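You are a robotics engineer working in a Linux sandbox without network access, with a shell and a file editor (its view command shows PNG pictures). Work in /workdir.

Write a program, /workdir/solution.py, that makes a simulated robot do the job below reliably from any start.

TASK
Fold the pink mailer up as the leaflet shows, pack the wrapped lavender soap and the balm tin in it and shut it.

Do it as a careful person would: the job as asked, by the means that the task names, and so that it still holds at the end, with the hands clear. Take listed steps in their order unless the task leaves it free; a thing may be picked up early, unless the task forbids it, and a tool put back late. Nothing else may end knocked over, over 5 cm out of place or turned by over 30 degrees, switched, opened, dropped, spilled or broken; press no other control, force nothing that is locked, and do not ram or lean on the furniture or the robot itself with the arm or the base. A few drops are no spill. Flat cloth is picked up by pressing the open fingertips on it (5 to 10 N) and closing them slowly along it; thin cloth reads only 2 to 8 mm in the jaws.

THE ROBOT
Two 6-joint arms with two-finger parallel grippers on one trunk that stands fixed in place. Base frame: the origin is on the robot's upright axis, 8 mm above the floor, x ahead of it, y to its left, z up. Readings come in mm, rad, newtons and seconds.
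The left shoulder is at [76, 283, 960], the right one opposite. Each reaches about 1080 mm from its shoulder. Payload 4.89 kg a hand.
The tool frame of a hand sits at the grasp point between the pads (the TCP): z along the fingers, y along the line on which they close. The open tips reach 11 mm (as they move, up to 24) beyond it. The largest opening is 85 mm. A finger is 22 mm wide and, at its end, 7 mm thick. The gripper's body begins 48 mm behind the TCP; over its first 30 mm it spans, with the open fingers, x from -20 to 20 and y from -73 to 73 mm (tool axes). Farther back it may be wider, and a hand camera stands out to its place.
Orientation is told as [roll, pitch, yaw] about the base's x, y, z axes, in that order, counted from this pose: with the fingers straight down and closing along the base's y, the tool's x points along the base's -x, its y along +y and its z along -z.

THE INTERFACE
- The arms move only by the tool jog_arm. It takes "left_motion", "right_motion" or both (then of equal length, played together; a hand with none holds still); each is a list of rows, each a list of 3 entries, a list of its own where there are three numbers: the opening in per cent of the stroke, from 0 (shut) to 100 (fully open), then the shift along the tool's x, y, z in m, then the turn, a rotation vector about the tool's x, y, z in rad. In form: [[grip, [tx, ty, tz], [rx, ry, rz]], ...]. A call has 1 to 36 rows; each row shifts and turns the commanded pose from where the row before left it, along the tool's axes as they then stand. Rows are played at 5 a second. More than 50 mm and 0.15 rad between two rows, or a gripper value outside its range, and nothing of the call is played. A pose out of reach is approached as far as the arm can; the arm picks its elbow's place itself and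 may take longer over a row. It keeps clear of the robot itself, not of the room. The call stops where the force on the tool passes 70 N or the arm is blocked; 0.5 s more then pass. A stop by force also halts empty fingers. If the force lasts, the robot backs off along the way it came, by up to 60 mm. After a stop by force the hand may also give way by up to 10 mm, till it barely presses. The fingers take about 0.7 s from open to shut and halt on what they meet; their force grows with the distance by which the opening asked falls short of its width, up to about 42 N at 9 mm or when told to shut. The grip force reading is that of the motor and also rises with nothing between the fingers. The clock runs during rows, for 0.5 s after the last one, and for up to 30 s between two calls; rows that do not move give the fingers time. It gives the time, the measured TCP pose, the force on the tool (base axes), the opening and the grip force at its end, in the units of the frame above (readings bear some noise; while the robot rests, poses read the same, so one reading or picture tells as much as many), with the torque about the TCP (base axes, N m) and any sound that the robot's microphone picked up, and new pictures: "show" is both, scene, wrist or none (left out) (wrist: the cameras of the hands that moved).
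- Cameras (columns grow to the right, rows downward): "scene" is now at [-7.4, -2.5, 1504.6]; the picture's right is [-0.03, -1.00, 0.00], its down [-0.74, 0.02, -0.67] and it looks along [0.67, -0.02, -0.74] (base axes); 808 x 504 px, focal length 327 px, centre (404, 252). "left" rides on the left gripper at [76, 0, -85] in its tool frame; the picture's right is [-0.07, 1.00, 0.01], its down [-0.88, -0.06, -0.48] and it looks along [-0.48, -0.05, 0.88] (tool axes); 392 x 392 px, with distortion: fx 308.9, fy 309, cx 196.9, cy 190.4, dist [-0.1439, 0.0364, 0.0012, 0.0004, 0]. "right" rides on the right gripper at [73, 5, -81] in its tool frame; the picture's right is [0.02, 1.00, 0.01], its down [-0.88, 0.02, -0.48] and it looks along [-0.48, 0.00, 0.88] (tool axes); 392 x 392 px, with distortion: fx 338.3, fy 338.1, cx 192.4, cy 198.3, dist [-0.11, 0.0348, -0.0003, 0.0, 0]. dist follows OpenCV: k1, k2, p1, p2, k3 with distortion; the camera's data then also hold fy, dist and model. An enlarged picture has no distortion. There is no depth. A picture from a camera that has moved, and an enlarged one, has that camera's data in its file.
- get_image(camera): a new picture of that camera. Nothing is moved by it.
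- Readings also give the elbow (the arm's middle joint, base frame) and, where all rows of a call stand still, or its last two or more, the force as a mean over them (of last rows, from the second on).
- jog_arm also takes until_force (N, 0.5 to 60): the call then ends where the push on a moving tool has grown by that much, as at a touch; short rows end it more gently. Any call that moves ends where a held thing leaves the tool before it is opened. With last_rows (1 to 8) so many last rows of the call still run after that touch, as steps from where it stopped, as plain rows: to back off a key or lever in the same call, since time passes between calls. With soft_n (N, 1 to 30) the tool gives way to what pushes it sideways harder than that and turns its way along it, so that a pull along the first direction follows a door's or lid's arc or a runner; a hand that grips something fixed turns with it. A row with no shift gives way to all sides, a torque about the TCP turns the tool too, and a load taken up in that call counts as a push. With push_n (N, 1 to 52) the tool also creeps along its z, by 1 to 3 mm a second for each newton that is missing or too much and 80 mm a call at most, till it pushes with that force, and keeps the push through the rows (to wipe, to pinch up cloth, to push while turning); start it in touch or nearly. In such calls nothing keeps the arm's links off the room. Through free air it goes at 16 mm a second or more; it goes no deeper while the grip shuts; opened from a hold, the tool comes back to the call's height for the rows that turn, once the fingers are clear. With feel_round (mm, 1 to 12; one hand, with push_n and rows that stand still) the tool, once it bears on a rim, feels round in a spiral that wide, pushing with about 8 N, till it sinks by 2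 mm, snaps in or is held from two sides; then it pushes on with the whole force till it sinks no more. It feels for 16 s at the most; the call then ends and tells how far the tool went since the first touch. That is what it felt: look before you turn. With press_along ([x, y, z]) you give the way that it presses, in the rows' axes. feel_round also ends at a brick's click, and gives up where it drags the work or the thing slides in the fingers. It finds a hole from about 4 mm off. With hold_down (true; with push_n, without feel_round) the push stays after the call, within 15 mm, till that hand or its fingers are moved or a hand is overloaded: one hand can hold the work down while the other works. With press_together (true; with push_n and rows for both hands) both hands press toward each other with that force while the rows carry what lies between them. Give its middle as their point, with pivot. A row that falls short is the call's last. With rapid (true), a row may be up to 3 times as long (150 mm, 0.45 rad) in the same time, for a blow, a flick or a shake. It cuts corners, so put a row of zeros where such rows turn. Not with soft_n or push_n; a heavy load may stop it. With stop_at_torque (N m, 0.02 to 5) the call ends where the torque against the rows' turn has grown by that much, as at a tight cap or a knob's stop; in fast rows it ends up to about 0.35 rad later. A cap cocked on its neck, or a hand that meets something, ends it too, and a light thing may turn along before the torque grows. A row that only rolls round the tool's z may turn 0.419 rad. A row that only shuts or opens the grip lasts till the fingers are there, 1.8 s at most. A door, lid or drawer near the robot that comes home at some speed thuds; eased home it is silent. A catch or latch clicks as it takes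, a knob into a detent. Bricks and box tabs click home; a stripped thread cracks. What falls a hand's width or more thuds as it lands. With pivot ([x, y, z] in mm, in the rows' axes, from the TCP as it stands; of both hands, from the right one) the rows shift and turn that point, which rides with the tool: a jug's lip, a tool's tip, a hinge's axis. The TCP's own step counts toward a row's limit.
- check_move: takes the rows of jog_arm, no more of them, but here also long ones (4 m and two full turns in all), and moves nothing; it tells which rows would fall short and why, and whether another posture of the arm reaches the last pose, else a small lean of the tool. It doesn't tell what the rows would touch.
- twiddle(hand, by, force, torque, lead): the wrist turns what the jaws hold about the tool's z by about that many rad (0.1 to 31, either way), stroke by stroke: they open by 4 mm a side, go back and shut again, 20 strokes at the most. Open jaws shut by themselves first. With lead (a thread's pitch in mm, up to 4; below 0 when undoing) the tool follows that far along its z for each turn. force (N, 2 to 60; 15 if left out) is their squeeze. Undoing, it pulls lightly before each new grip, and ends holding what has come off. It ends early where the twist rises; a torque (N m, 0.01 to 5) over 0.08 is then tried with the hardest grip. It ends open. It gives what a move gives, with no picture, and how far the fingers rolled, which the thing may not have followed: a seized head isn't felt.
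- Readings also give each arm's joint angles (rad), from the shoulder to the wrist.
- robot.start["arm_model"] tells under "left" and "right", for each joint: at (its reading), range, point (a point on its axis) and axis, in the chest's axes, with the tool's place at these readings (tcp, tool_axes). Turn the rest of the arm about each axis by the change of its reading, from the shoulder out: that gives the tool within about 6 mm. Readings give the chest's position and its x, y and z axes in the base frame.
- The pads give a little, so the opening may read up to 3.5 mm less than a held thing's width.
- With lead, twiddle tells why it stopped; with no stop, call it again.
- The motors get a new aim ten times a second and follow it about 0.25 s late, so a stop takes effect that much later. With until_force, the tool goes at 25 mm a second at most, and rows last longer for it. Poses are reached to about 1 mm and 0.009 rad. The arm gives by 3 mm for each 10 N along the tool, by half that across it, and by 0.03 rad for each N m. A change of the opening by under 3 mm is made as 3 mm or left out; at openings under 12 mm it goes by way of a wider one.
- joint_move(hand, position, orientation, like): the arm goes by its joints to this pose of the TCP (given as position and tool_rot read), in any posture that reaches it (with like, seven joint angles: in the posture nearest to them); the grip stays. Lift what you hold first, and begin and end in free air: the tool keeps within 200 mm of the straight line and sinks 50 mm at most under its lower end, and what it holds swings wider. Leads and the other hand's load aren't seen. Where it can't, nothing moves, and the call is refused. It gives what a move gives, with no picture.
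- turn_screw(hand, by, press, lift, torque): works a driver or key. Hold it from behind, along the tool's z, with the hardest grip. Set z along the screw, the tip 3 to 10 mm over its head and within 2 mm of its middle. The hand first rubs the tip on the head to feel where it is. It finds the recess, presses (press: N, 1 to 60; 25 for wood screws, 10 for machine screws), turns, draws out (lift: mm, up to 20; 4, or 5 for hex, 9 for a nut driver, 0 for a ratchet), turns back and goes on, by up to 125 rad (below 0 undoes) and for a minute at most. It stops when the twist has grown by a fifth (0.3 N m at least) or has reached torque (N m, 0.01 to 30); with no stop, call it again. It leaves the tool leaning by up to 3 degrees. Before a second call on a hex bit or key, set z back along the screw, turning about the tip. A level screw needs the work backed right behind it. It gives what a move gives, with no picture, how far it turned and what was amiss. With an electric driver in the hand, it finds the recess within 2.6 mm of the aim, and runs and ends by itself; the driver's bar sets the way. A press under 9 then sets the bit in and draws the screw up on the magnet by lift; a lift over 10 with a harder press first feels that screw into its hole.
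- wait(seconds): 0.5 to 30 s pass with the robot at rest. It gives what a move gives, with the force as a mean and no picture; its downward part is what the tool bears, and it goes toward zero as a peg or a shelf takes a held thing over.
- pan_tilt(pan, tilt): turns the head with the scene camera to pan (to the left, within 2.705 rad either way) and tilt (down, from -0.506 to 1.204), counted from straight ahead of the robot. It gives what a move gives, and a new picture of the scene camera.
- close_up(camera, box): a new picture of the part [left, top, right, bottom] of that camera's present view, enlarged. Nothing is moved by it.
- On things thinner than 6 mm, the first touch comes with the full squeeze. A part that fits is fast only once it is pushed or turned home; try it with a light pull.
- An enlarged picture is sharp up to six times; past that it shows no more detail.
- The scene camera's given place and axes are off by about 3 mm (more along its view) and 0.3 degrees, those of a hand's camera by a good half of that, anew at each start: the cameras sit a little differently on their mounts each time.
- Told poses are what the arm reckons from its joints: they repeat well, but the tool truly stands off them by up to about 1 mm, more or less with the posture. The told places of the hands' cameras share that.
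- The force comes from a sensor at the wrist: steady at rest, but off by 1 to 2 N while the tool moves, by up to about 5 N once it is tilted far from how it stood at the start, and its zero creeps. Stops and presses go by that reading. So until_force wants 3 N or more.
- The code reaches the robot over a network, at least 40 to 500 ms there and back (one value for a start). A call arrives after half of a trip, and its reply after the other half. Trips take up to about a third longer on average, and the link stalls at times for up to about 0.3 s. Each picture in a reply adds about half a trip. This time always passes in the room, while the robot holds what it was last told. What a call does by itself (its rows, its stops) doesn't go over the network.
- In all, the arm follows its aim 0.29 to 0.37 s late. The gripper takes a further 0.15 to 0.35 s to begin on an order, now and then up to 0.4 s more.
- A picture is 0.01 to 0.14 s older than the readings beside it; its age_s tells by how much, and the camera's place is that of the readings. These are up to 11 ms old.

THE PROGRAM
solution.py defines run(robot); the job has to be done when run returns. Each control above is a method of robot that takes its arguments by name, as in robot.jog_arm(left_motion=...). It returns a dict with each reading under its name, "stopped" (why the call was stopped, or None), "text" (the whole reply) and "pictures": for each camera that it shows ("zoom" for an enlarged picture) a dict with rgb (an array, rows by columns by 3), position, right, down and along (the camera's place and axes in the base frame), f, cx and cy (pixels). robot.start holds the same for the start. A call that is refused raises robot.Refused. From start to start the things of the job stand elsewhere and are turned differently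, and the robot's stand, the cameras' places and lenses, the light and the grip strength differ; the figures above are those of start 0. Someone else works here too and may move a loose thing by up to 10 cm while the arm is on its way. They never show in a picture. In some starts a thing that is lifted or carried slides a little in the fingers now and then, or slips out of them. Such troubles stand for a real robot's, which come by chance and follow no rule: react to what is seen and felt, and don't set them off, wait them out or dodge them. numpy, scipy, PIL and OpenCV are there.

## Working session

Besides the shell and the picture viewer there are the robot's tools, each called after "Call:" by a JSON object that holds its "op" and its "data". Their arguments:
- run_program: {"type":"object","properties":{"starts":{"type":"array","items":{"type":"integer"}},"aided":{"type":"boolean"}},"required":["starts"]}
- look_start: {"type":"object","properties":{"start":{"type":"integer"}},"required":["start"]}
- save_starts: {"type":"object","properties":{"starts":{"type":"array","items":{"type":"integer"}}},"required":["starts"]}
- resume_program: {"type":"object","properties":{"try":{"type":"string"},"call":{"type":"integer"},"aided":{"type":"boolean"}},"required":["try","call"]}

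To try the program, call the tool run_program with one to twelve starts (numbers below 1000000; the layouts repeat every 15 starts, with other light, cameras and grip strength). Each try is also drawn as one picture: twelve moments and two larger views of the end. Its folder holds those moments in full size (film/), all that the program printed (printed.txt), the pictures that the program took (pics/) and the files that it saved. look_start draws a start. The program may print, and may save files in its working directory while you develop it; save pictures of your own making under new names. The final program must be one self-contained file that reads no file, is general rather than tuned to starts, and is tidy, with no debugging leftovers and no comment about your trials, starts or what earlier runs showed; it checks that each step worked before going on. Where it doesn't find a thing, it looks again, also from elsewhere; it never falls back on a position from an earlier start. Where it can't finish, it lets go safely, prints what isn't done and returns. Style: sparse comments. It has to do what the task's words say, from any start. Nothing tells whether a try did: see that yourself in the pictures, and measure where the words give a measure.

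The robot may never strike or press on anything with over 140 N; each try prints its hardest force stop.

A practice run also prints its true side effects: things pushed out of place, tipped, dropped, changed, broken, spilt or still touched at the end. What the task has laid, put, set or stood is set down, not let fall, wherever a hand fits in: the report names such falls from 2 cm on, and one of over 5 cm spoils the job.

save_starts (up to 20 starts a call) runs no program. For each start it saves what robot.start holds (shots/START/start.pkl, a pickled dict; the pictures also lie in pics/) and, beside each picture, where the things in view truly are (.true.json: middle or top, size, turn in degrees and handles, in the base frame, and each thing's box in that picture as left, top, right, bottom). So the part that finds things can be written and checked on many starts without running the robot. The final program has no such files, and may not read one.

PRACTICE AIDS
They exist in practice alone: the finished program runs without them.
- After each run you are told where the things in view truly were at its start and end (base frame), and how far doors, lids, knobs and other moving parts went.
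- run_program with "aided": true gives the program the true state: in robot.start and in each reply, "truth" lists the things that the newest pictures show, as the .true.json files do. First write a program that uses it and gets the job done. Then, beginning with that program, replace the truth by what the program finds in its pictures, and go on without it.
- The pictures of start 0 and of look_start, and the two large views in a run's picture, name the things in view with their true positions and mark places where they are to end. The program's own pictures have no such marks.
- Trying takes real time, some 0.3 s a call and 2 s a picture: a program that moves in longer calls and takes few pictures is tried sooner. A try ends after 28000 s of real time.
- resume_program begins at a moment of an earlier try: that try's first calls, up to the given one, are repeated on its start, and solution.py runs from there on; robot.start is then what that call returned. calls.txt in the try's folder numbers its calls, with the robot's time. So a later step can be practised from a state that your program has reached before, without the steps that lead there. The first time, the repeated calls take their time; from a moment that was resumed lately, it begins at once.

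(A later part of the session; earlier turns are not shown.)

```bash
cd /workdir && wc -l src/* dev/*.py && cat src/10_core.py
```

```text
  202 src/10_core.py
   63 src/20_model.py
  155 src/30_see.py
  140 src/35_survey.py
  128 src/37_handle.py
   44 src/38_lay.py
  199 src/40_fold.py
   76 src/45_close.py
   42 src/50_pack.py
   68 src/60_job.py
   19 dev/build.py
   35 dev/e1.py
   79 dev/harness.py
   66 dev/lib0.py
   71 dev/mock.py
   16 dev/sheet.py
   16 dev/tv.py
   24 dev/util.py
   10 dev/x1.py
 1453 total
"""Folds the pink mailer, packs the soap and the balm tin in it and shuts it."""
from collections import namedtuple

import cv2
import numpy as np
from scipy import ndimage, optimize
from scipy.spatial.transform import Rotation

X, Y, Z = np.eye(3)
LEFT, RIGHT = -1, 1
NAME = {LEFT: "left", RIGHT: "right"}
STROKE = 85.0
TIP = np.array([0.0, 0.0, 24.0])
# Corners of the shut fingertips, from the middle of their end.
TIP_CORNERS = np.array([[a * x, b * y, z] for x, y, z in ((11, 7, 0), (7.5, 13, -8))
                        for a in (-1, 1) for b in (-1, 1)])

SHOULDER = {LEFT: np.array([60.0, 420.0]), RIGHT: np.array([60.0, -420.0])}
WRIST_BEHIND_TIP = 266.0
WRIST_REACH = 908.0

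Pose = namedtuple("Pose", "p R grip step", defaults=(None, None))


class Failed(Exception):
    pass


def unit(v):
    v = np.asarray(v, float)
    return v / np.linalg.norm(v, axis=-1, keepdims=True)


def rot(axis, degrees):
    return Rotation.from_rotvec(unit(axis) * np.radians(degrees)).as_matrix()


def heading(degrees):
    return np.array([np.cos(np.radians(degrees)), np.sin(np.radians(degrees)), 0.0])


def bearing(v):
    return np.degrees(np.arctan2(v[1], v[0]))


def wrap(degrees, period=360.0):
    return (degrees + period / 2) % period - period / 2


def turn_between(a, b):
    return Rotation.from_matrix(a.T @ b).as_rotvec()


def tool(camera, lean=0.0, toward=0.0):
    """Fingers down, the hand camera facing one bearing, the wrist leaning toward another."""
    return rot(heading(toward + 90), lean) @ rot(Z, camera) @ np.diag([1.0, -1.0, -1.0])


def tips(opening):
    """The point midway between the fingers' ends, in the tool frame."""
    return Z * (np.sqrt(57.5 ** 2 - (opening / 2 - 5.7) ** 2) - 33.2)


def lowest_corner(R):
    return 11 * (abs(R[2, 0]) + abs(R[2, 1]))


def blend(a, b, t):
    return Pose(a.p + (b.p - a.p) * t, a.R @ Rotation.from_rotvec(turn_between(a.R, b.R) * t).as_matrix(),
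                a.grip + (b.grip - a.grip) * t)


def gap(a, b):
    return np.linalg.norm(a.p - b.p) + 100 * np.linalg.norm(turn_between(a.R, b.R))


def raised(pose, height):
    return pose._replace(p=pose.p + Z * height)


def beyond_reach(side, pose):
    return np.linalg.norm((pose.p + pose.R @ (TIP - Z * WRIST_BEHIND_TIP))[:2] - SHOULDER[side]) - WRIST_REACH


def within_reach(side, pose):
    """Leans the tool about its tips toward the shoulder, as far as the arm needs it."""
    tip = pose.p + pose.R @ TIP
    axis = heading(bearing(tip[:2] - SHOULDER[side]) - 90)
    for _ in range(4):
        R = rot(axis, np.clip(np.degrees(beyond_reach(side, pose) / WRIST_BEHIND_TIP), 0, 12)) @ pose.R
        pose = pose._replace(p=tip - R @ TIP, R=R)
    return pose


class Frame:
    """A level frame on the table. Poses are written for the right side and mirrored for the left."""

    def __init__(self, origin, yaw):
        self.origin, self.yaw, self.R = np.array(origin, float), float(yaw), rot(Z, yaw)

    def world(self, p):
        return self.origin + np.asarray(p, float) @ self.R.T

    def local(self, p):
        return (np.asarray(p, float) - self.origin) @ self.R

    def pose(self, side, point, R, grip=0.0, at=None, step=None):
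        p = np.asarray(point, float) - R @ (tips(grip) if at is None else np.asarray(at, float))
        mirror = np.diag([side, 1.0, 1.0])
        R = self.R @ mirror @ R @ np.diag([1.0, side, 1.0])
        return within_reach(side, Pose(self.world(mirror @ p), R, grip, step))


class Arms:
    """Plays paths of absolute poses as jog rows and keeps track of the commanded poses."""

    def __init__(self, robot):
        self.robot = robot
        self.state = dict(robot.start)
        self.aim = {side: self.measured(side) for side in NAME}
        self.heard = ""

    def call(self, control, **arguments):
        reply = getattr(self.robot, control)(**arguments)
        self.state.update(reply)
        self.heard += reply["text"]
        return reply

    def read(self, side, what):
        return np.array(self.state[f"{NAME[side]}_{what}"], float)

    def measured(self, side):
        R = Rotation.from_euler("xyz", self.read(side, "tool_rot")).as_matrix() @ np.diag([-1.0, 1.0, -1.0])
        return Pose(self.read(side, "position"), R, min(STROKE, float(self.read(side, "grip_width"))))

    def tip(self, side):
        here = self.measured(side)
        return here.p + here.R @ TIP

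    def move(self, paths, step=40.0, rest=0, **options):
        """Moves the hands together along their paths and returns why they were stopped, if they were."""
        tracks = self.tracks(paths, step, rest)
        idle = {side: self.aim[side] for side in NAME if side not in paths}
        while any(tracks.values()):
            stopped, played = self.play({side: track[:36] for side, track in tracks.items()}, options)
            if stopped and "left the tool" not in stopped and "was asked" not in stopped:
                raise Failed(f"a hand was stopped: {stopped}")
            for side, pose in idle.items():
                # Any stop also takes the pressure off a hand that only holds.
                if stopped and gap(pose, self.aim[side]) > 2:
                    self.play(self.tracks({side: pose}, 6.0, 0), {})
            if stopped and "was asked" in stopped:
                return stopped
            tracks = {side: track[played:] for side, track in tracks.items()}
        return None

    def play(self, tracks, options):
        chunk = {side: [self.aim[side]] + track for side, track in tracks.items()}
        reply = self.call("jog_arm", **{f"{NAME[side]}_motion": self.rows(poses) for side, poses in chunk.items()},
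                          **options)
        stopped, played = reply["stopped"], 36
        for side in NAME:
            if side in chunk:
                self.aim[side] = chunk[side][-1]
            if side in chunk and stopped:
                row, self.aim[side] = self.reached(side, chunk[side])
                played = min(played, row)
            if stopped and (side not in chunk or "was asked" not in stopped) \
                    or f"{NAME[side]} hand out of reach" in reply["text"]:
                self.aim[side] = self.measured(side)._replace(grip=self.aim[side].grip)
        return stopped, played

    def tracks(self, paths, step, rest):
        paths = {side: [path] if isinstance(path, Pose) else list(path) for side, path in paths.items()}
        tracks = {side: [self.aim[side]] for side in paths}
        for i in range(max(map(len, paths.values()))):
            legs = {side: (tracks[side][-1], path[min(i, len(path) - 1)]) for side, path in paths.items()}
            count = int(np.ceil(max(max(1, np.linalg.norm(b.p - a.p) / (b.step or step),
                                        np.linalg.norm(turn_between(a.R, b.R)) / 0.145) for a, b in legs.values())))
            for side, (a, b) in legs.items():
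                b = b if b.grip is not None else b._replace(grip=a.grip)
                tracks[side] += [blend(a, b, (k + 1) / count) for k in range(count)]
        return {side: track[1:] + track[-1:] * rest for side, track in tracks.items()}

    @staticmethod
    def rows(poses):
        return [[float(np.clip(b.grip / STROKE * 100, 0, 100)), (a.R.T @ (b.p - a.p) / 1000).tolist(),
                 turn_between(a.R, b.R).tolist()] for a, b in zip(poses, poses[1:])]

    def reached(self, side, poses):
        here = self.measured(side)
        nearest = int(np.argmin([gap(pose, here) for pose in poses]))
        options = [(i, blend(poses[i], poses[i + 1], t)) for i in (nearest - 1, nearest)
                   if 0 <= i < len(poses) - 1 for t in np.linspace(0, 1, 81)]
        return min(options, key=lambda option: gap(option[1], here))

    def grip(self, side, opening):
        self.move({side: self.aim[side]._replace(grip=opening)}, rest=2)
        return float(self.read(side, "grip_width"))

    def shift(self, side, by, **options):
        return self.move({side: self.aim[side]._replace(p=self.aim[side].p + by)}, **options)
```

```bash
cd /workdir && cat src/20_model.py src/30_see.py
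```

```text
# The mailer in its own frame: x to its right, y toward the lid, z up from the table (mm).
CARD = 3.0
HALF_DEPTH = 56.5
HEIGHT = 63.0
WALL_X = 93.4
EAR_X = 90.0
WING_X = 82.2
LID_Z = 64.9
LID = 109.3
MIDDLE = np.array([0.0, 48.0, 0.0])

# A panel turns against its parent about the line from its last corner to its first.
Panel = namedtuple("Panel", "parent corners cut")


def both_halves(right):
    return right + [(-x, y) for x, y in reversed(right)]


def cut_pattern():
    panels = {
        "floor": Panel(None, both_halves([(WALL_X, -HALF_DEPTH), (WALL_X, HALF_DEPTH)]), False),
        "front": Panel("floor", both_halves([(90, -56.5), (90, -118.6), (10, -118.6), (6, -109)])[::-1], True),
        "back": Panel("floor", both_halves([(90, 56.5), (90, 119.9)]), False),
        "lid": Panel("back", both_halves([(82.2, 119.9), (82.2, 229.2)]), False),
        "tuck": Panel("lid", both_halves([(78, 229.2), (78, 265), (71.5, 279), (58, 285.5)]), True)}
    for side in NAME:
        for name, parent, corners, cut in (
                ("front ear", "front", [(90, -116.5), (118, -115.5), (142.5, -101.5), (142.5, -60), (90, -60)], True),
                ("back ear", "back", [(90, 60), (142.5, 60), (142.5, 101.5), (118, 115.5), (90, 116.5)], True),
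                ("wing", "lid", [(82.2, 122), (95, 125), (108, 134), (122, 149), (137, 169), (137, 203.5),
                                 (82.2, 222)], True),
                ("outer", "floor", [(93.4, -58), (156.4, -58), (156.4, 58), (93.4, 58)], False),
                ("top", ("outer", side), [(156.4, -54), (163.1, -54), (163.1, 54), (156.4, 54)], False),
                ("inner", ("top", side), [(163.1, -54), (225.7, -51), (225.7, 51), (163.1, 54)], False)):
            panels[name, side] = Panel(parent, [(side * x, y) for x, y in corners][::side], cut)
    return {name: panel._replace(corners=np.array([(x, y, CARD / 2) for x, y in panel.corners]))
            for name, panel in panels.items()}


PANELS = cut_pattern()
BLANK_AREA = sum(cv2.contourArea(panel.corners[:, :2].astype(np.float32)) for panel in PANELS.values())


def folded(angles):
    """Each panel's corners and inward normal, with the creases at these angles."""
    placed = {None: (np.eye(3), np.zeros(3))}
    for name, (parent, corners, cut) in PANELS.items():
        R, t = placed[parent]
        if angles.get(name):
            turn = rot(corners[0] - corners[-1], angles[name])
            R, t = R @ turn, t + R @ (corners[0] - turn @ corners[0])
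        placed[name] = R, t
        yield corners @ R.T + t, R[:, 2], cut


def clearance(frame, point):
    """How far a point lies outside the flat blank."""
    x, y, _ = frame.local(point)
    return -max(cv2.pointPolygonTest(panel.corners[:, :2].astype(np.float32), (x, y), True)
                for panel in PANELS.values())


Thing = namedtuple("Thing", "centre yaw length width")
# Rough size, and the footprint for a length and width of 1.
Kind = namedtuple("Kind", "length width height footprint")
KINDS = {"soap": Kind(78, 50, 20, np.array([[1, 1, 0], [-1, 1, 0], [-1, -1, 0], [1, -1, 0]]) / 2),
         "tin": Kind(54, 54, 18, np.array([heading(a) / 2 for a in range(0, 360, 10)]))}


def blobs(mask, least):
    count, labels, stats, _ = cv2.connectedComponentsWithStats(mask.astype(np.uint8))
    order = sorted(range(1, count), key=lambda i: -stats[i, cv2.CC_STAT_AREA])
    return [labels == i for i in order[:12] if stats[i, cv2.CC_STAT_AREA] >= least]


def outline(mask):
    contours = cv2.findContours(mask.astype(np.uint8), cv2.RETR_EXTERNAL, cv2.CHAIN_APPROX_NONE)[0]
    return np.vstack(contours)[:, 0] + 0.5


def descend(cost, values, steps):
    values, least = np.array(values, float), cost(values)
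    for step in steps:
        improved = True
        while improved:
            improved = False
            for change in np.vstack([np.eye(len(values)), -np.eye(len(values))]) * step:
                while (trial := cost(values + change)) < least:
                    values, least, improved = values + change, trial, True
    return values


class View:
    """A picture without distortion, with its colours measured against the grey of the table."""

    def __init__(self, picture, offset=0.0):
        self.position = np.array(picture["position"], float) + offset
        self.axes = np.array([picture["right"], picture["down"], picture["along"]], float)
        self.f, self.centre = picture["f"], np.array([picture["cx"], picture["cy"]], float)
        r, g, b = np.moveaxis(np.log(cv2.GaussianBlur(picture["rgb"].astype(np.float32), (0, 0), 0.9) + 5), 2, 0)
        red, blue = r - g, b - g
        plain = (g > np.percentile(g, 60) - 0.6) & (np.abs(blue - np.median(blue)) < 0.12)
        grey = plain & (red < np.percentile(red[plain], 15) + 0.1)
        self.red, self.blue = red - np.median(red[grey]), blue - np.median(blue[grey])
        self.light = np.maximum(r, b) - np.median(np.maximum(r, b)[grey])
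        pink = (self.red - 0.7 * np.abs(self.blue - 0.15 * self.red) - 0.07) / 0.14
        self.pink = (255 * np.clip(pink, 0, 1)).astype(np.uint8)
        dark = ((self.light < -0.8) & (self.pink < 128)).astype(np.uint8)
        self.known = 1 - cv2.dilate(cv2.erode(dark, np.ones((9, 9))), np.ones((15, 15)))

    def pixels(self, points):
        local = (np.asarray(points) - self.position) @ self.axes.T
        return self.centre + self.f * local[..., :2] / np.maximum(local[..., 2:], 20)

    def on_level(self, pixels, z):
        rays = np.c_[(pixels - self.centre) / self.f, np.ones(len(pixels))] @ self.axes
        return self.position + rays * (z - self.position[2]) / np.minimum(rays[:, 2:], -0.01)

    def polygon(self, points):
        return np.round((self.pixels(points) - 0.5) * 16).astype(np.int32)

    def drawn(self, frame, angles):
        """Where the mailer would show pink. Its cut edges are not pink."""
        image, eye = np.zeros_like(self.pink), frame.local(self.position)
        for corners, normal, cut in sorted(folded(angles), key=lambda p: -np.linalg.norm(p[0].mean(0) - eye)):
            half = normal * np.sign((eye - corners[0]) @ normal) * CARD / 2
            near, far = self.polygon(frame.world([corners + half, corners - half]))
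            for i in range(len(corners) - 1 if cut else 0):
                cv2.fillConvexPoly(image, np.array([near[i], near[i + 1], far[i + 1], far[i]]), 0, shift=4)
            cv2.fillPoly(image, [near], 255, shift=4)
        return image

    def mismatch(self, frame, angles):
        return cv2.norm(self.drawn(frame, angles), self.pink, cv2.NORM_L1, self.known)

    def agreement(self, frame, angles):
        drawn = self.drawn(frame, angles)
        near = (cv2.dilate(drawn, np.ones((61, 61))) > 0) & (self.known > 0)
        return np.minimum(drawn, self.pink)[near].sum() / max(1, np.maximum(drawn, self.pink)[near].sum())

    def rough_blank(self):
        """The flat blank, wherever it lies. Its apparent area tells the table's height."""
        found = []
        for blob in blobs(self.pink > 128, 600)[:3]:
            moments = cv2.moments(self.on_level(outline(blob), 0)[:, :2].astype(np.float32))
            shadow = np.array([moments["m10"], moments["m01"], 0]) / moments["m00"]
            middle = self.position + (shadow - self.position) * np.sqrt(BLANK_AREA / moments["m00"])
            frames = [Frame(middle - rot(Z, yaw) @ MIDDLE, yaw) for yaw in range(0, 360, 6)]
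            found.append(self.fit_blank(min(frames, key=lambda frame: self.mismatch(frame, {}))))
        return max(found, key=lambda frame: self.agreement(frame, {}), default=None)

    def fit_blank(self, frame):
        ray = unit(frame.world(MIDDLE) - self.position)

        def moved(v):
            return Frame(frame.origin + [v[0], v[1], 0] + ray * 4 * v[3], frame.yaw + v[2] / 2)

        return moved(descend(lambda v: self.mismatch(moved(v), {}), np.zeros(4), (8, 3, 1, 0.4)))

    def fit_mailer(self, frame, angles, free=()):
        """Refines where the mailer stands on the table and how the free creases are bent."""
        angles = dict(angles)

        def state(v):
            return (Frame(frame.world([v[0], v[1], 0]), frame.yaw + v[2] / 2),
                    {**angles, **{name: angles.get(name, 0) + by for name, by in zip(free, v[3:])}})

        for steps in (8, 3, 1), (1, 0.4):
            frame, angles = state(descend(lambda v: self.mismatch(*state(v)), np.zeros(3 + len(free)), steps))
            for name in free:
                angles[name] = min(angles[name] + np.arange(-45, 46, 3),
                                   key=lambda angle: self.mismatch(frame, {**angles, name: angle}))
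        return frame, angles

    def patches(self, kind, level):
        """The outlines and middles of the patches that have the thing's colour."""
        if kind == "soap":
            mask = (self.blue > 0.16) & (self.red > 0.2 * self.blue) & (self.red < 1.25 * self.blue)
        else:
            mask = (self.blue < -0.22) & (self.red > -0.06) & (self.red < -0.7 * self.blue)
        mask = cv2.morphologyEx((mask & (self.light > -1.3)).astype(np.uint8), cv2.MORPH_CLOSE, np.ones((5, 5)))
        for rim in map(outline, blobs(mask, 25)):
            yield rim, self.on_level(np.array([rim.min(0) + rim.max(0)]) / 2, level + KINDS[kind].height / 2)[0]

    def things(self, kind, level):
        """The patches that also have the thing's shape and size, as (misfit, thing)."""
        length, width, height, footprint = KINDS[kind]
        ways = np.array([heading(a)[:2] for a in range(0, 360, 10)])
        found = []
        for rim, middle in self.patches(kind, level):
            scale = (middle - self.position) @ self.axes[2] / self.f
            if not 35 < np.ptp(rim, axis=0).max() * scale < 150:
                continue

            def thing(v):
                return Thing(np.array([v[0], v[1], level]), v[2], v[3] if length > width else v[4], v[4])

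            def misfit(v):
                t = thing(v)
                foot = Frame(t.centre, t.yaw).world(footprint * [t.length, t.width, 0])
                reach = (self.pixels(np.vstack([foot, foot + Z * height])) @ ways.T).max(0)
                return (reach - (rim @ ways.T).max(0)) * scale

            fit = min((optimize.least_squares(misfit, [*middle[:2], yaw, length, width], max_nfev=15)
                       for yaw in ((0, 60, 120) if length > width else (0,))), key=lambda fit: fit.cost)
            seen = thing(fit.x)
            oddness = np.hypot(seen.length / length - 1, seen.width / width - 1)
            error = np.hypot(np.sqrt(np.mean(fit.fun ** 2)), 8 * oddness)
            if error < 3:
                found.append((error, seen))
        return found


def best(found):
    return min(found, key=lambda entry: entry[0])[1] if found else None
```

```bash
cd /workdir && cat src/35_survey.py src/37_handle.py src/38_lay.py
```

```text
class Surveyor:
    """Finds the table, the mailer and the things. `box` is where the mailer is, `place` where it is worked on."""

    def __init__(self, robot):
        self.arms = Arms(robot)
        self.overview, self.camera_offset = None, np.zeros(3)
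        self.box = self.place = self.lead = None
        self.angles, self.table, self.things = {}, {}, {}

    def note(self, what):
        pass

    def stand_clear(self, *sides):
        paths = {}
        for side in sides or NAME:
            aim = self.arms.aim[side]
            top = self.box.origin[2] + 270 if self.box else aim.p[2] + 30
            paths[side] = [raised(aim, max(0, top - 30 - aim.p[2])),
                           Pose(np.array([400, -side * 560, top]), tool(180), aim.grip)]
        self.arms.move(paths, step=48)

    def turn_head(self, pan):
        self.overview = View(self.arms.call("pan_tilt", pan=float(pan), tilt=0.75)["pictures"]["scene"])

    def scene_view(self, middle, radius):
        size = np.array(self.overview.pink.shape[::-1])
        half = self.overview.f * radius / ((middle - self.overview.position) @ self.overview.axes[2])
        half = size * min(half / size[0], 0.5)
        centre = np.clip(self.overview.pixels(middle), half, size - half)
        reply = self.arms.call("close_up", camera="scene", box=[int(v) for v in (*(centre - half), *(centre + half))])
        return View(reply["pictures"]["zoom"], self.camera_offset)

    def hand_view(self, side):
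        rows, columns, _ = self.arms.robot.start["pictures"][NAME[side]]["rgb"].shape
        return View(self.arms.call("close_up", camera=NAME[side], box=[0, 0, columns, rows])["pictures"]["zoom"])

    def find_blank(self):
        for pan in 0, 0.4, -0.4:
            self.turn_head(pan)
            self.box = self.overview.rough_blank()
            if self.box and self.overview.agreement(self.box, {}) > 0.6:
                self.turn_head(np.radians(bearing(self.box.origin)))
                self.box = self.scene_view(self.box.world(MIDDLE), 380).fit_blank(self.box)
                return
        raise Failed("the mailer is not to be seen")

    def look_at_blank(self):
        """Updates where the flat blank lies and returns how far that is from where it was believed to be."""
        before, view = self.box, self.scene_view(self.box.world(MIDDLE), 380)
        self.box = view.fit_mailer(before, {})[0]
        if view.agreement(self.box, {}) < 0.9 and (rough := view.rough_blank()):
            self.box = view.fit_mailer(Frame([*rough.origin[:2], before.origin[2]], rough.yaw), {})[0]
        if view.agreement(self.box, {}) < 0.75:
            raise Failed("the mailer does not lie flat in view")
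        self.note("blank")
        return np.linalg.norm(self.box.origin - before.origin)

    def look(self, *free):
        """Updates where the mailer stands and how these creases are bent, and returns their angles."""
        view = self.scene_view(self.box.world([0, 45, 70]), 270)
        self.box, self.angles = view.fit_mailer(self.box, self.angles, free)
        self.note("look")
        if view.agreement(self.box, self.angles) < 0.7:
            raise Failed("the mailer does not have the shape it should")
        return [self.angles[name] for name in free]

    def calibrate(self):
        """Feels the table's height on the blank, and sets the head camera by what both hand cameras see."""
        for _ in range(3):
            on = {side: within_reach(side, Pose(self.box.origin - Y * side * 92 + TIP + Z * CARD, tool(-side * 90), 0))
                  for side in NAME}
            self.arms.move({side: [raised(on[side], 230), raised(on[side], 18)] for side in NAME}, step=48)
            for side in NAME:
                if not self.arms.shift(side, -Z * 45, step=3, until_force=4):
                    raise Failed("the table is not felt under the mailer")
                self.arms.shift(side, -Z * 3, step=3)
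                self.table[side] = self.arms.tip(side)[2] - CARD - lowest_corner(on[side].R)
                self.arms.shift(side, Z * 10)
            self.box = Frame([*self.box.origin[:2], np.mean(list(self.table.values()))], self.box.yaw)
            above = self.box.world(MIDDLE) + Z * 270
            self.arms.move({side: within_reach(side, Pose(above - Y * side * 140, tool(-side * 90), 0))
                            for side in NAME}, rest=2)
            views = [self.hand_view(side) for side in NAME]
            self.stand_clear()
            moved = self.look_at_blank()
            left, right = (view.fit_mailer(self.box, {})[0].origin for view in views)
            self.note(f"hands {left - self.box.origin} {right - self.box.origin} {self.table}")
            if moved < 15 and np.linalg.norm(left - right) < 15:
                self.camera_offset += (left + right) / 2 - self.box.origin
                self.box = Frame((left + right) / 2, self.box.yaw)
                return
        raise Failed("the cameras disagree about where the mailer lies")

    def feel_edge(self, side):
        """A point of the table's front edge, felt beside the blank."""
        R = tool(180, 25, 180)
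        tip = self.box.world(MIDDLE) + [-240, -side * 280, -17]
        for _ in range(4):
            start = Pose(tip - R @ TIP, R, 0)
            self.arms.move({side: [raised(start, 250), raised(start, 50)]}, step=48)
            if not self.arms.move({side: start}, step=5, until_force=5):
                touched = self.arms.shift(side, X * 200, step=5, until_force=5)
                edge = self.arms.tip(side) + X * 10
                self.arms.shift(side, -X * 25)
                if touched:
                    return edge
            tip -= X * 70
        raise Failed("the table's front edge is not felt")

    def choose_place(self):
        """The mailer is folded with its front wall over the table's edge, about where it lay."""
        left = self.feel_edge(LEFT)
        self.stand_clear(LEFT)
        right = self.feel_edge(RIGHT)
        self.stand_clear(RIGHT)
        edge = Frame([*(left + right)[:2] / 2, self.box.origin[2]], bearing(right - left))
        self.place = Frame(edge.world([np.clip(edge.origin[1], -30, 30), 83, 0]), edge.yaw)
        self.lead = LEFT if self.place.origin[1] > 0 else RIGHT
        self.note(f"place {self.place.origin} {self.place.yaw}")

    def find(self, kind):
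        """Searches the table from the head, and then from each hand."""
        level = self.box.origin[2]
        spots = []
        for across in -330, 330:
            for _, spot in self.scene_view(self.place.world([across, 150, 0]), 480).patches(kind, level):
                x, y, _ = self.place.local(spot)
                if abs(x) < 800 and -100 < y < 480 and all(np.linalg.norm(spot - other) > 50 for other in spots):
                    spots.append(spot)
        found = [entry for spot in spots for entry in self.scene_view(spot, 170).things(kind, level)]
        for side in NAME:
            for across in () if found else (220, 450):
                self.arms.move({side: self.place.pose(side, [across, 0, 330], tool(-90))}, rest=2)
                found += self.hand_view(side).things(kind, level)
                self.stand_clear(side)
        self.things[kind] = best(found)
        self.note(kind)
        return self.things[kind]


class Handler(Surveyor):
    """Picks up and sets down the soap and the tin."""

    def nearer_hand(self, point):
        return RIGHT if self.place.local(point)[0] > 0 else LEFT

    def camera_side(self, side, thing):
        if thing.length > thing.width:
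            return 180 + wrap(thing.yaw - 180, 180)
        return bearing(SHOULDER[side] - thing.centre[:2])

    def grasp(self, thing, camera, opening):
        """The soap is taken near one end, which keeps the fingers clear of the tin in the tray."""
        R = tool(camera, 12, camera)
        point = thing.centre + heading(camera) * (thing.length - thing.width) / 2 + Z * 5
        return Pose(point - R @ tips(thing.width), R, opening)

    def draw_nearer(self, side, thing):
        inward = heading(bearing(SHOULDER[side] - thing.centre[:2]))
        R = tool(bearing(inward), 25, bearing(inward))

        def hook(along, height):
            return within_reach(side, Pose(thing.centre + inward * along + Z * height - R @ tips(25), R, 25))

        pull = beyond_reach(side, Pose(thing.centre, tool(180))) + 20
        self.arms.move({side: [hook(-58, 240), hook(-58, 40), hook(-58, 9)._replace(step=10),
                               hook(pull, 9)._replace(step=10), hook(pull - 15, 30), hook(pull - 15, 230)]})
        return thing._replace(centre=thing.centre + inward * (pull + 35))

    def aim_at(self, side, kind):
        """Comes down over the thing by what the hand camera shows, and returns the grasp, if it is still there."""
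        thing = self.things[kind]
        camera = self.camera_side(side, thing)
        for height in 225, 70, 70, 70:
            over = self.grasp(thing, camera, STROKE)
            over = over._replace(p=over.p + (Z + 0.25 * heading(camera)) * height)
            self.arms.move({side: within_reach(side, over)}, rest=1)
            seen = self.things[kind] = best(self.hand_view(side).things(kind, thing.centre[2]))
            self.note(kind)
            if not seen:
                return None
            camera += wrap(self.camera_side(side, seen) - camera, 180)
            if beyond_reach(side, self.grasp(seen, camera, STROKE)) > 0:
                self.things[kind] = self.draw_nearer(side, seen)
                return None
            if height < 100 and np.linalg.norm(seen.centre - thing.centre) < 12:
                return self.grasp(seen, camera, STROKE)
            thing = seen
        return None

    def pick(self, kind):
        """Lifts the thing off the table and returns the hand that holds it."""
        for _ in range(6):
            if not self.things.get(kind):
                self.stand_clear()
                if not self.find(kind):
                    raise Failed(f"the {kind} is not to be seen")
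            side = self.nearer_hand(self.things[kind].centre)
            self.stand_clear(-side)
            on = self.aim_at(side, kind)
            if not on:
                continue
            self.arms.move({side: [raised(on, 28), on._replace(step=8)]})
            if self.arms.read(side, "contact_force")[2] < 8:
                width = self.arms.grip(side, self.things[kind].width - 10)
                if abs(width - self.things[kind].width) < 6:
                    self.things[kind] = self.things[kind]._replace(
                        width=width, length=self.things[kind].length * width / self.things[kind].width)
                    self.arms.shift(side, Z * 95, step=20)
                    return side
                self.arms.grip(side, STROKE)
            self.arms.shift(side, Z * 95)
        raise Failed(f"the {kind} could not be picked up")

    def holding(self, side, kind):
        return abs(self.arms.read(side, "grip_width") - self.things[kind].width) < 3

    def set_down(self, side, kind, spot, camera, way=()):
        """Carries the held thing by these points to the spot and lets go. False if it was lost on the way."""
        thing, grip = self.things[kind]._replace(centre=spot, yaw=camera), self.arms.aim[side].grip
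        on = self.grasp(thing, camera, grip)
        self.arms.move({side: [raised(self.grasp(thing._replace(centre=point), camera, grip), 92)
                               for point in (*way, spot)]}, step=30, rest=1)
        if self.holding(side, kind):
            seen = best(self.hand_view(side).things(kind, spot[2] + 92))
            slid = (seen.centre - spot) @ heading(camera) if seen else 0
            self.note(f"slid {slid} {seen}")
            if abs(slid) > 5:
                on = on._replace(p=on.p - heading(camera) * np.clip(slid, -20, 20))
            self.arms.move({side: [raised(on, 90), raised(on, 18)]}, step=15)
        arrived = self.holding(side, kind)
        if arrived:
            self.arms.move({side: raised(on, -1.5)}, step=4, until_force=12)
        self.arms.grip(side, thing.width + 6)
        self.arms.move({side: raised(on, 120)._replace(grip=thing.width + 6)}, step=20)
        self.things[kind] = thing if arrived else None
        return arrived

    def in_the_way(self, point):
        x, y, _ = self.place.local(point)
        swept = min(clearance(self.part_way(t), point) for t in np.linspace(0, 1, 25))
        return swept < 75 or abs(x) < 335 and -100 < y < 70 or abs(x) < 240 and y < 190

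    def part_way(self, t):
        middle = self.box.world(MIDDLE) * (1 - t) + self.place.world(MIDDLE) * t
        yaw = self.box.yaw + wrap(self.place.yaw - self.box.yaw) * t
        return Frame(middle - rot(Z, yaw) @ MIDDLE, yaw)

    def make_room(self):
        """Sets the soap and the tin aside where they lie in the way of the blank or the fingers."""
        for _ in range(6):
            for kind in KINDS:
                if not self.find(kind):
                    raise Failed(f"the {kind} is not to be seen")
            blocking = [kind for kind in KINDS if self.in_the_way(self.things[kind].centre)]
            if not blocking:
                return
            for kind in blocking:
                side = self.pick(kind)
                others = [thing.centre for name, thing in self.things.items() if thing and name != kind]
                spots = [self.place.world([side * x, y, 0]) for x in (290, 320, 350, 380) for y in (140, 85, 230)]
                spot = min(spots, key=lambda spot: (any(np.linalg.norm(spot - other) < 110 for other in others),
                                                    any(self.in_the_way(spot + 8 * heading(a)) for a in (0, 120, 240))))
                self.set_down(side, kind, spot, bearing(SHOULDER[side] - spot[:2]))
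                self.stand_clear(side)
        raise Failed("there is no room to fold the mailer")


# Pairs of fingertip places in facing inside corners of the flat blank; between them it follows any slide or turn.
CAGES = [((157.5, 73, 0), (-157.5, -73, 0)), ((-157.5, 73, 0), (157.5, -73, 0)),
         ((93, 237, 0), (-157.5, -73, 0)), ((-93, 237, 0), (157.5, -73, 0)), ((130, 129, 0), (-130, 129, 0))]


class Layer(Handler):
    """Slides the flat blank to its working place."""

    def stroke(self, cage):
        """Both hands' paths, as far toward the place as they get with these corners."""
        corners = dict(zip((RIGHT, LEFT), sorted(cage, key=lambda corner: self.box.world(corner)[1])))
        frames = []
        for frame in map(self.part_way, np.linspace(0, 1, 21)):
            at = {side: frame.world(corners[side]) for side in NAME}
            if at[LEFT][1] - at[RIGHT][1] < 190 or any(beyond_reach(side, Pose(at[side], tool(0))) > 60 for side in NAME):
                break
            frames.append(frame)
        paths = {side: [] for side in NAME}
        for side in NAME:
            for frame in frames:
                quarter = 90 * round((180 + side * 45 - frames[len(frames) // 2].yaw) / 90)
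                tip = [*frame.world(corners[side])[:2], self.table[side] + 0.5]
                pose = within_reach(side, Pose(tip + TIP, tool(frame.yaw + quarter), 8, 14))
                paths[side].append(raised(pose, lowest_corner(pose.R)))
        return paths

    def lay_out(self):
        for _ in range(9):
            x, y, _ = self.place.local(self.box.origin)
            if abs(x) < 20 and abs(y) < 7 and abs(wrap(self.box.yaw - self.place.yaw)) < 3:
                self.place = self.box
                return
            paths = max(map(self.stroke, CAGES), key=lambda paths: len(paths[LEFT]))
            if len(paths[LEFT]) < 2:
                raise Failed("the mailer lies out of reach")
            self.arms.move({side: [raised(path[0], 235)._replace(step=48), raised(path[0], 15)._replace(step=48),
                                   path[0]._replace(step=5), path[0], *path, path[-1],
                                   raised(path[-1], 15)._replace(step=5)] for side, path in paths.items()})
            self.box = self.part_way((len(paths[LEFT]) - 1) / 20)
            self.stand_clear()
            self.look_at_blank()
        raise Failed("the mailer does not slide to the table's edge")
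```

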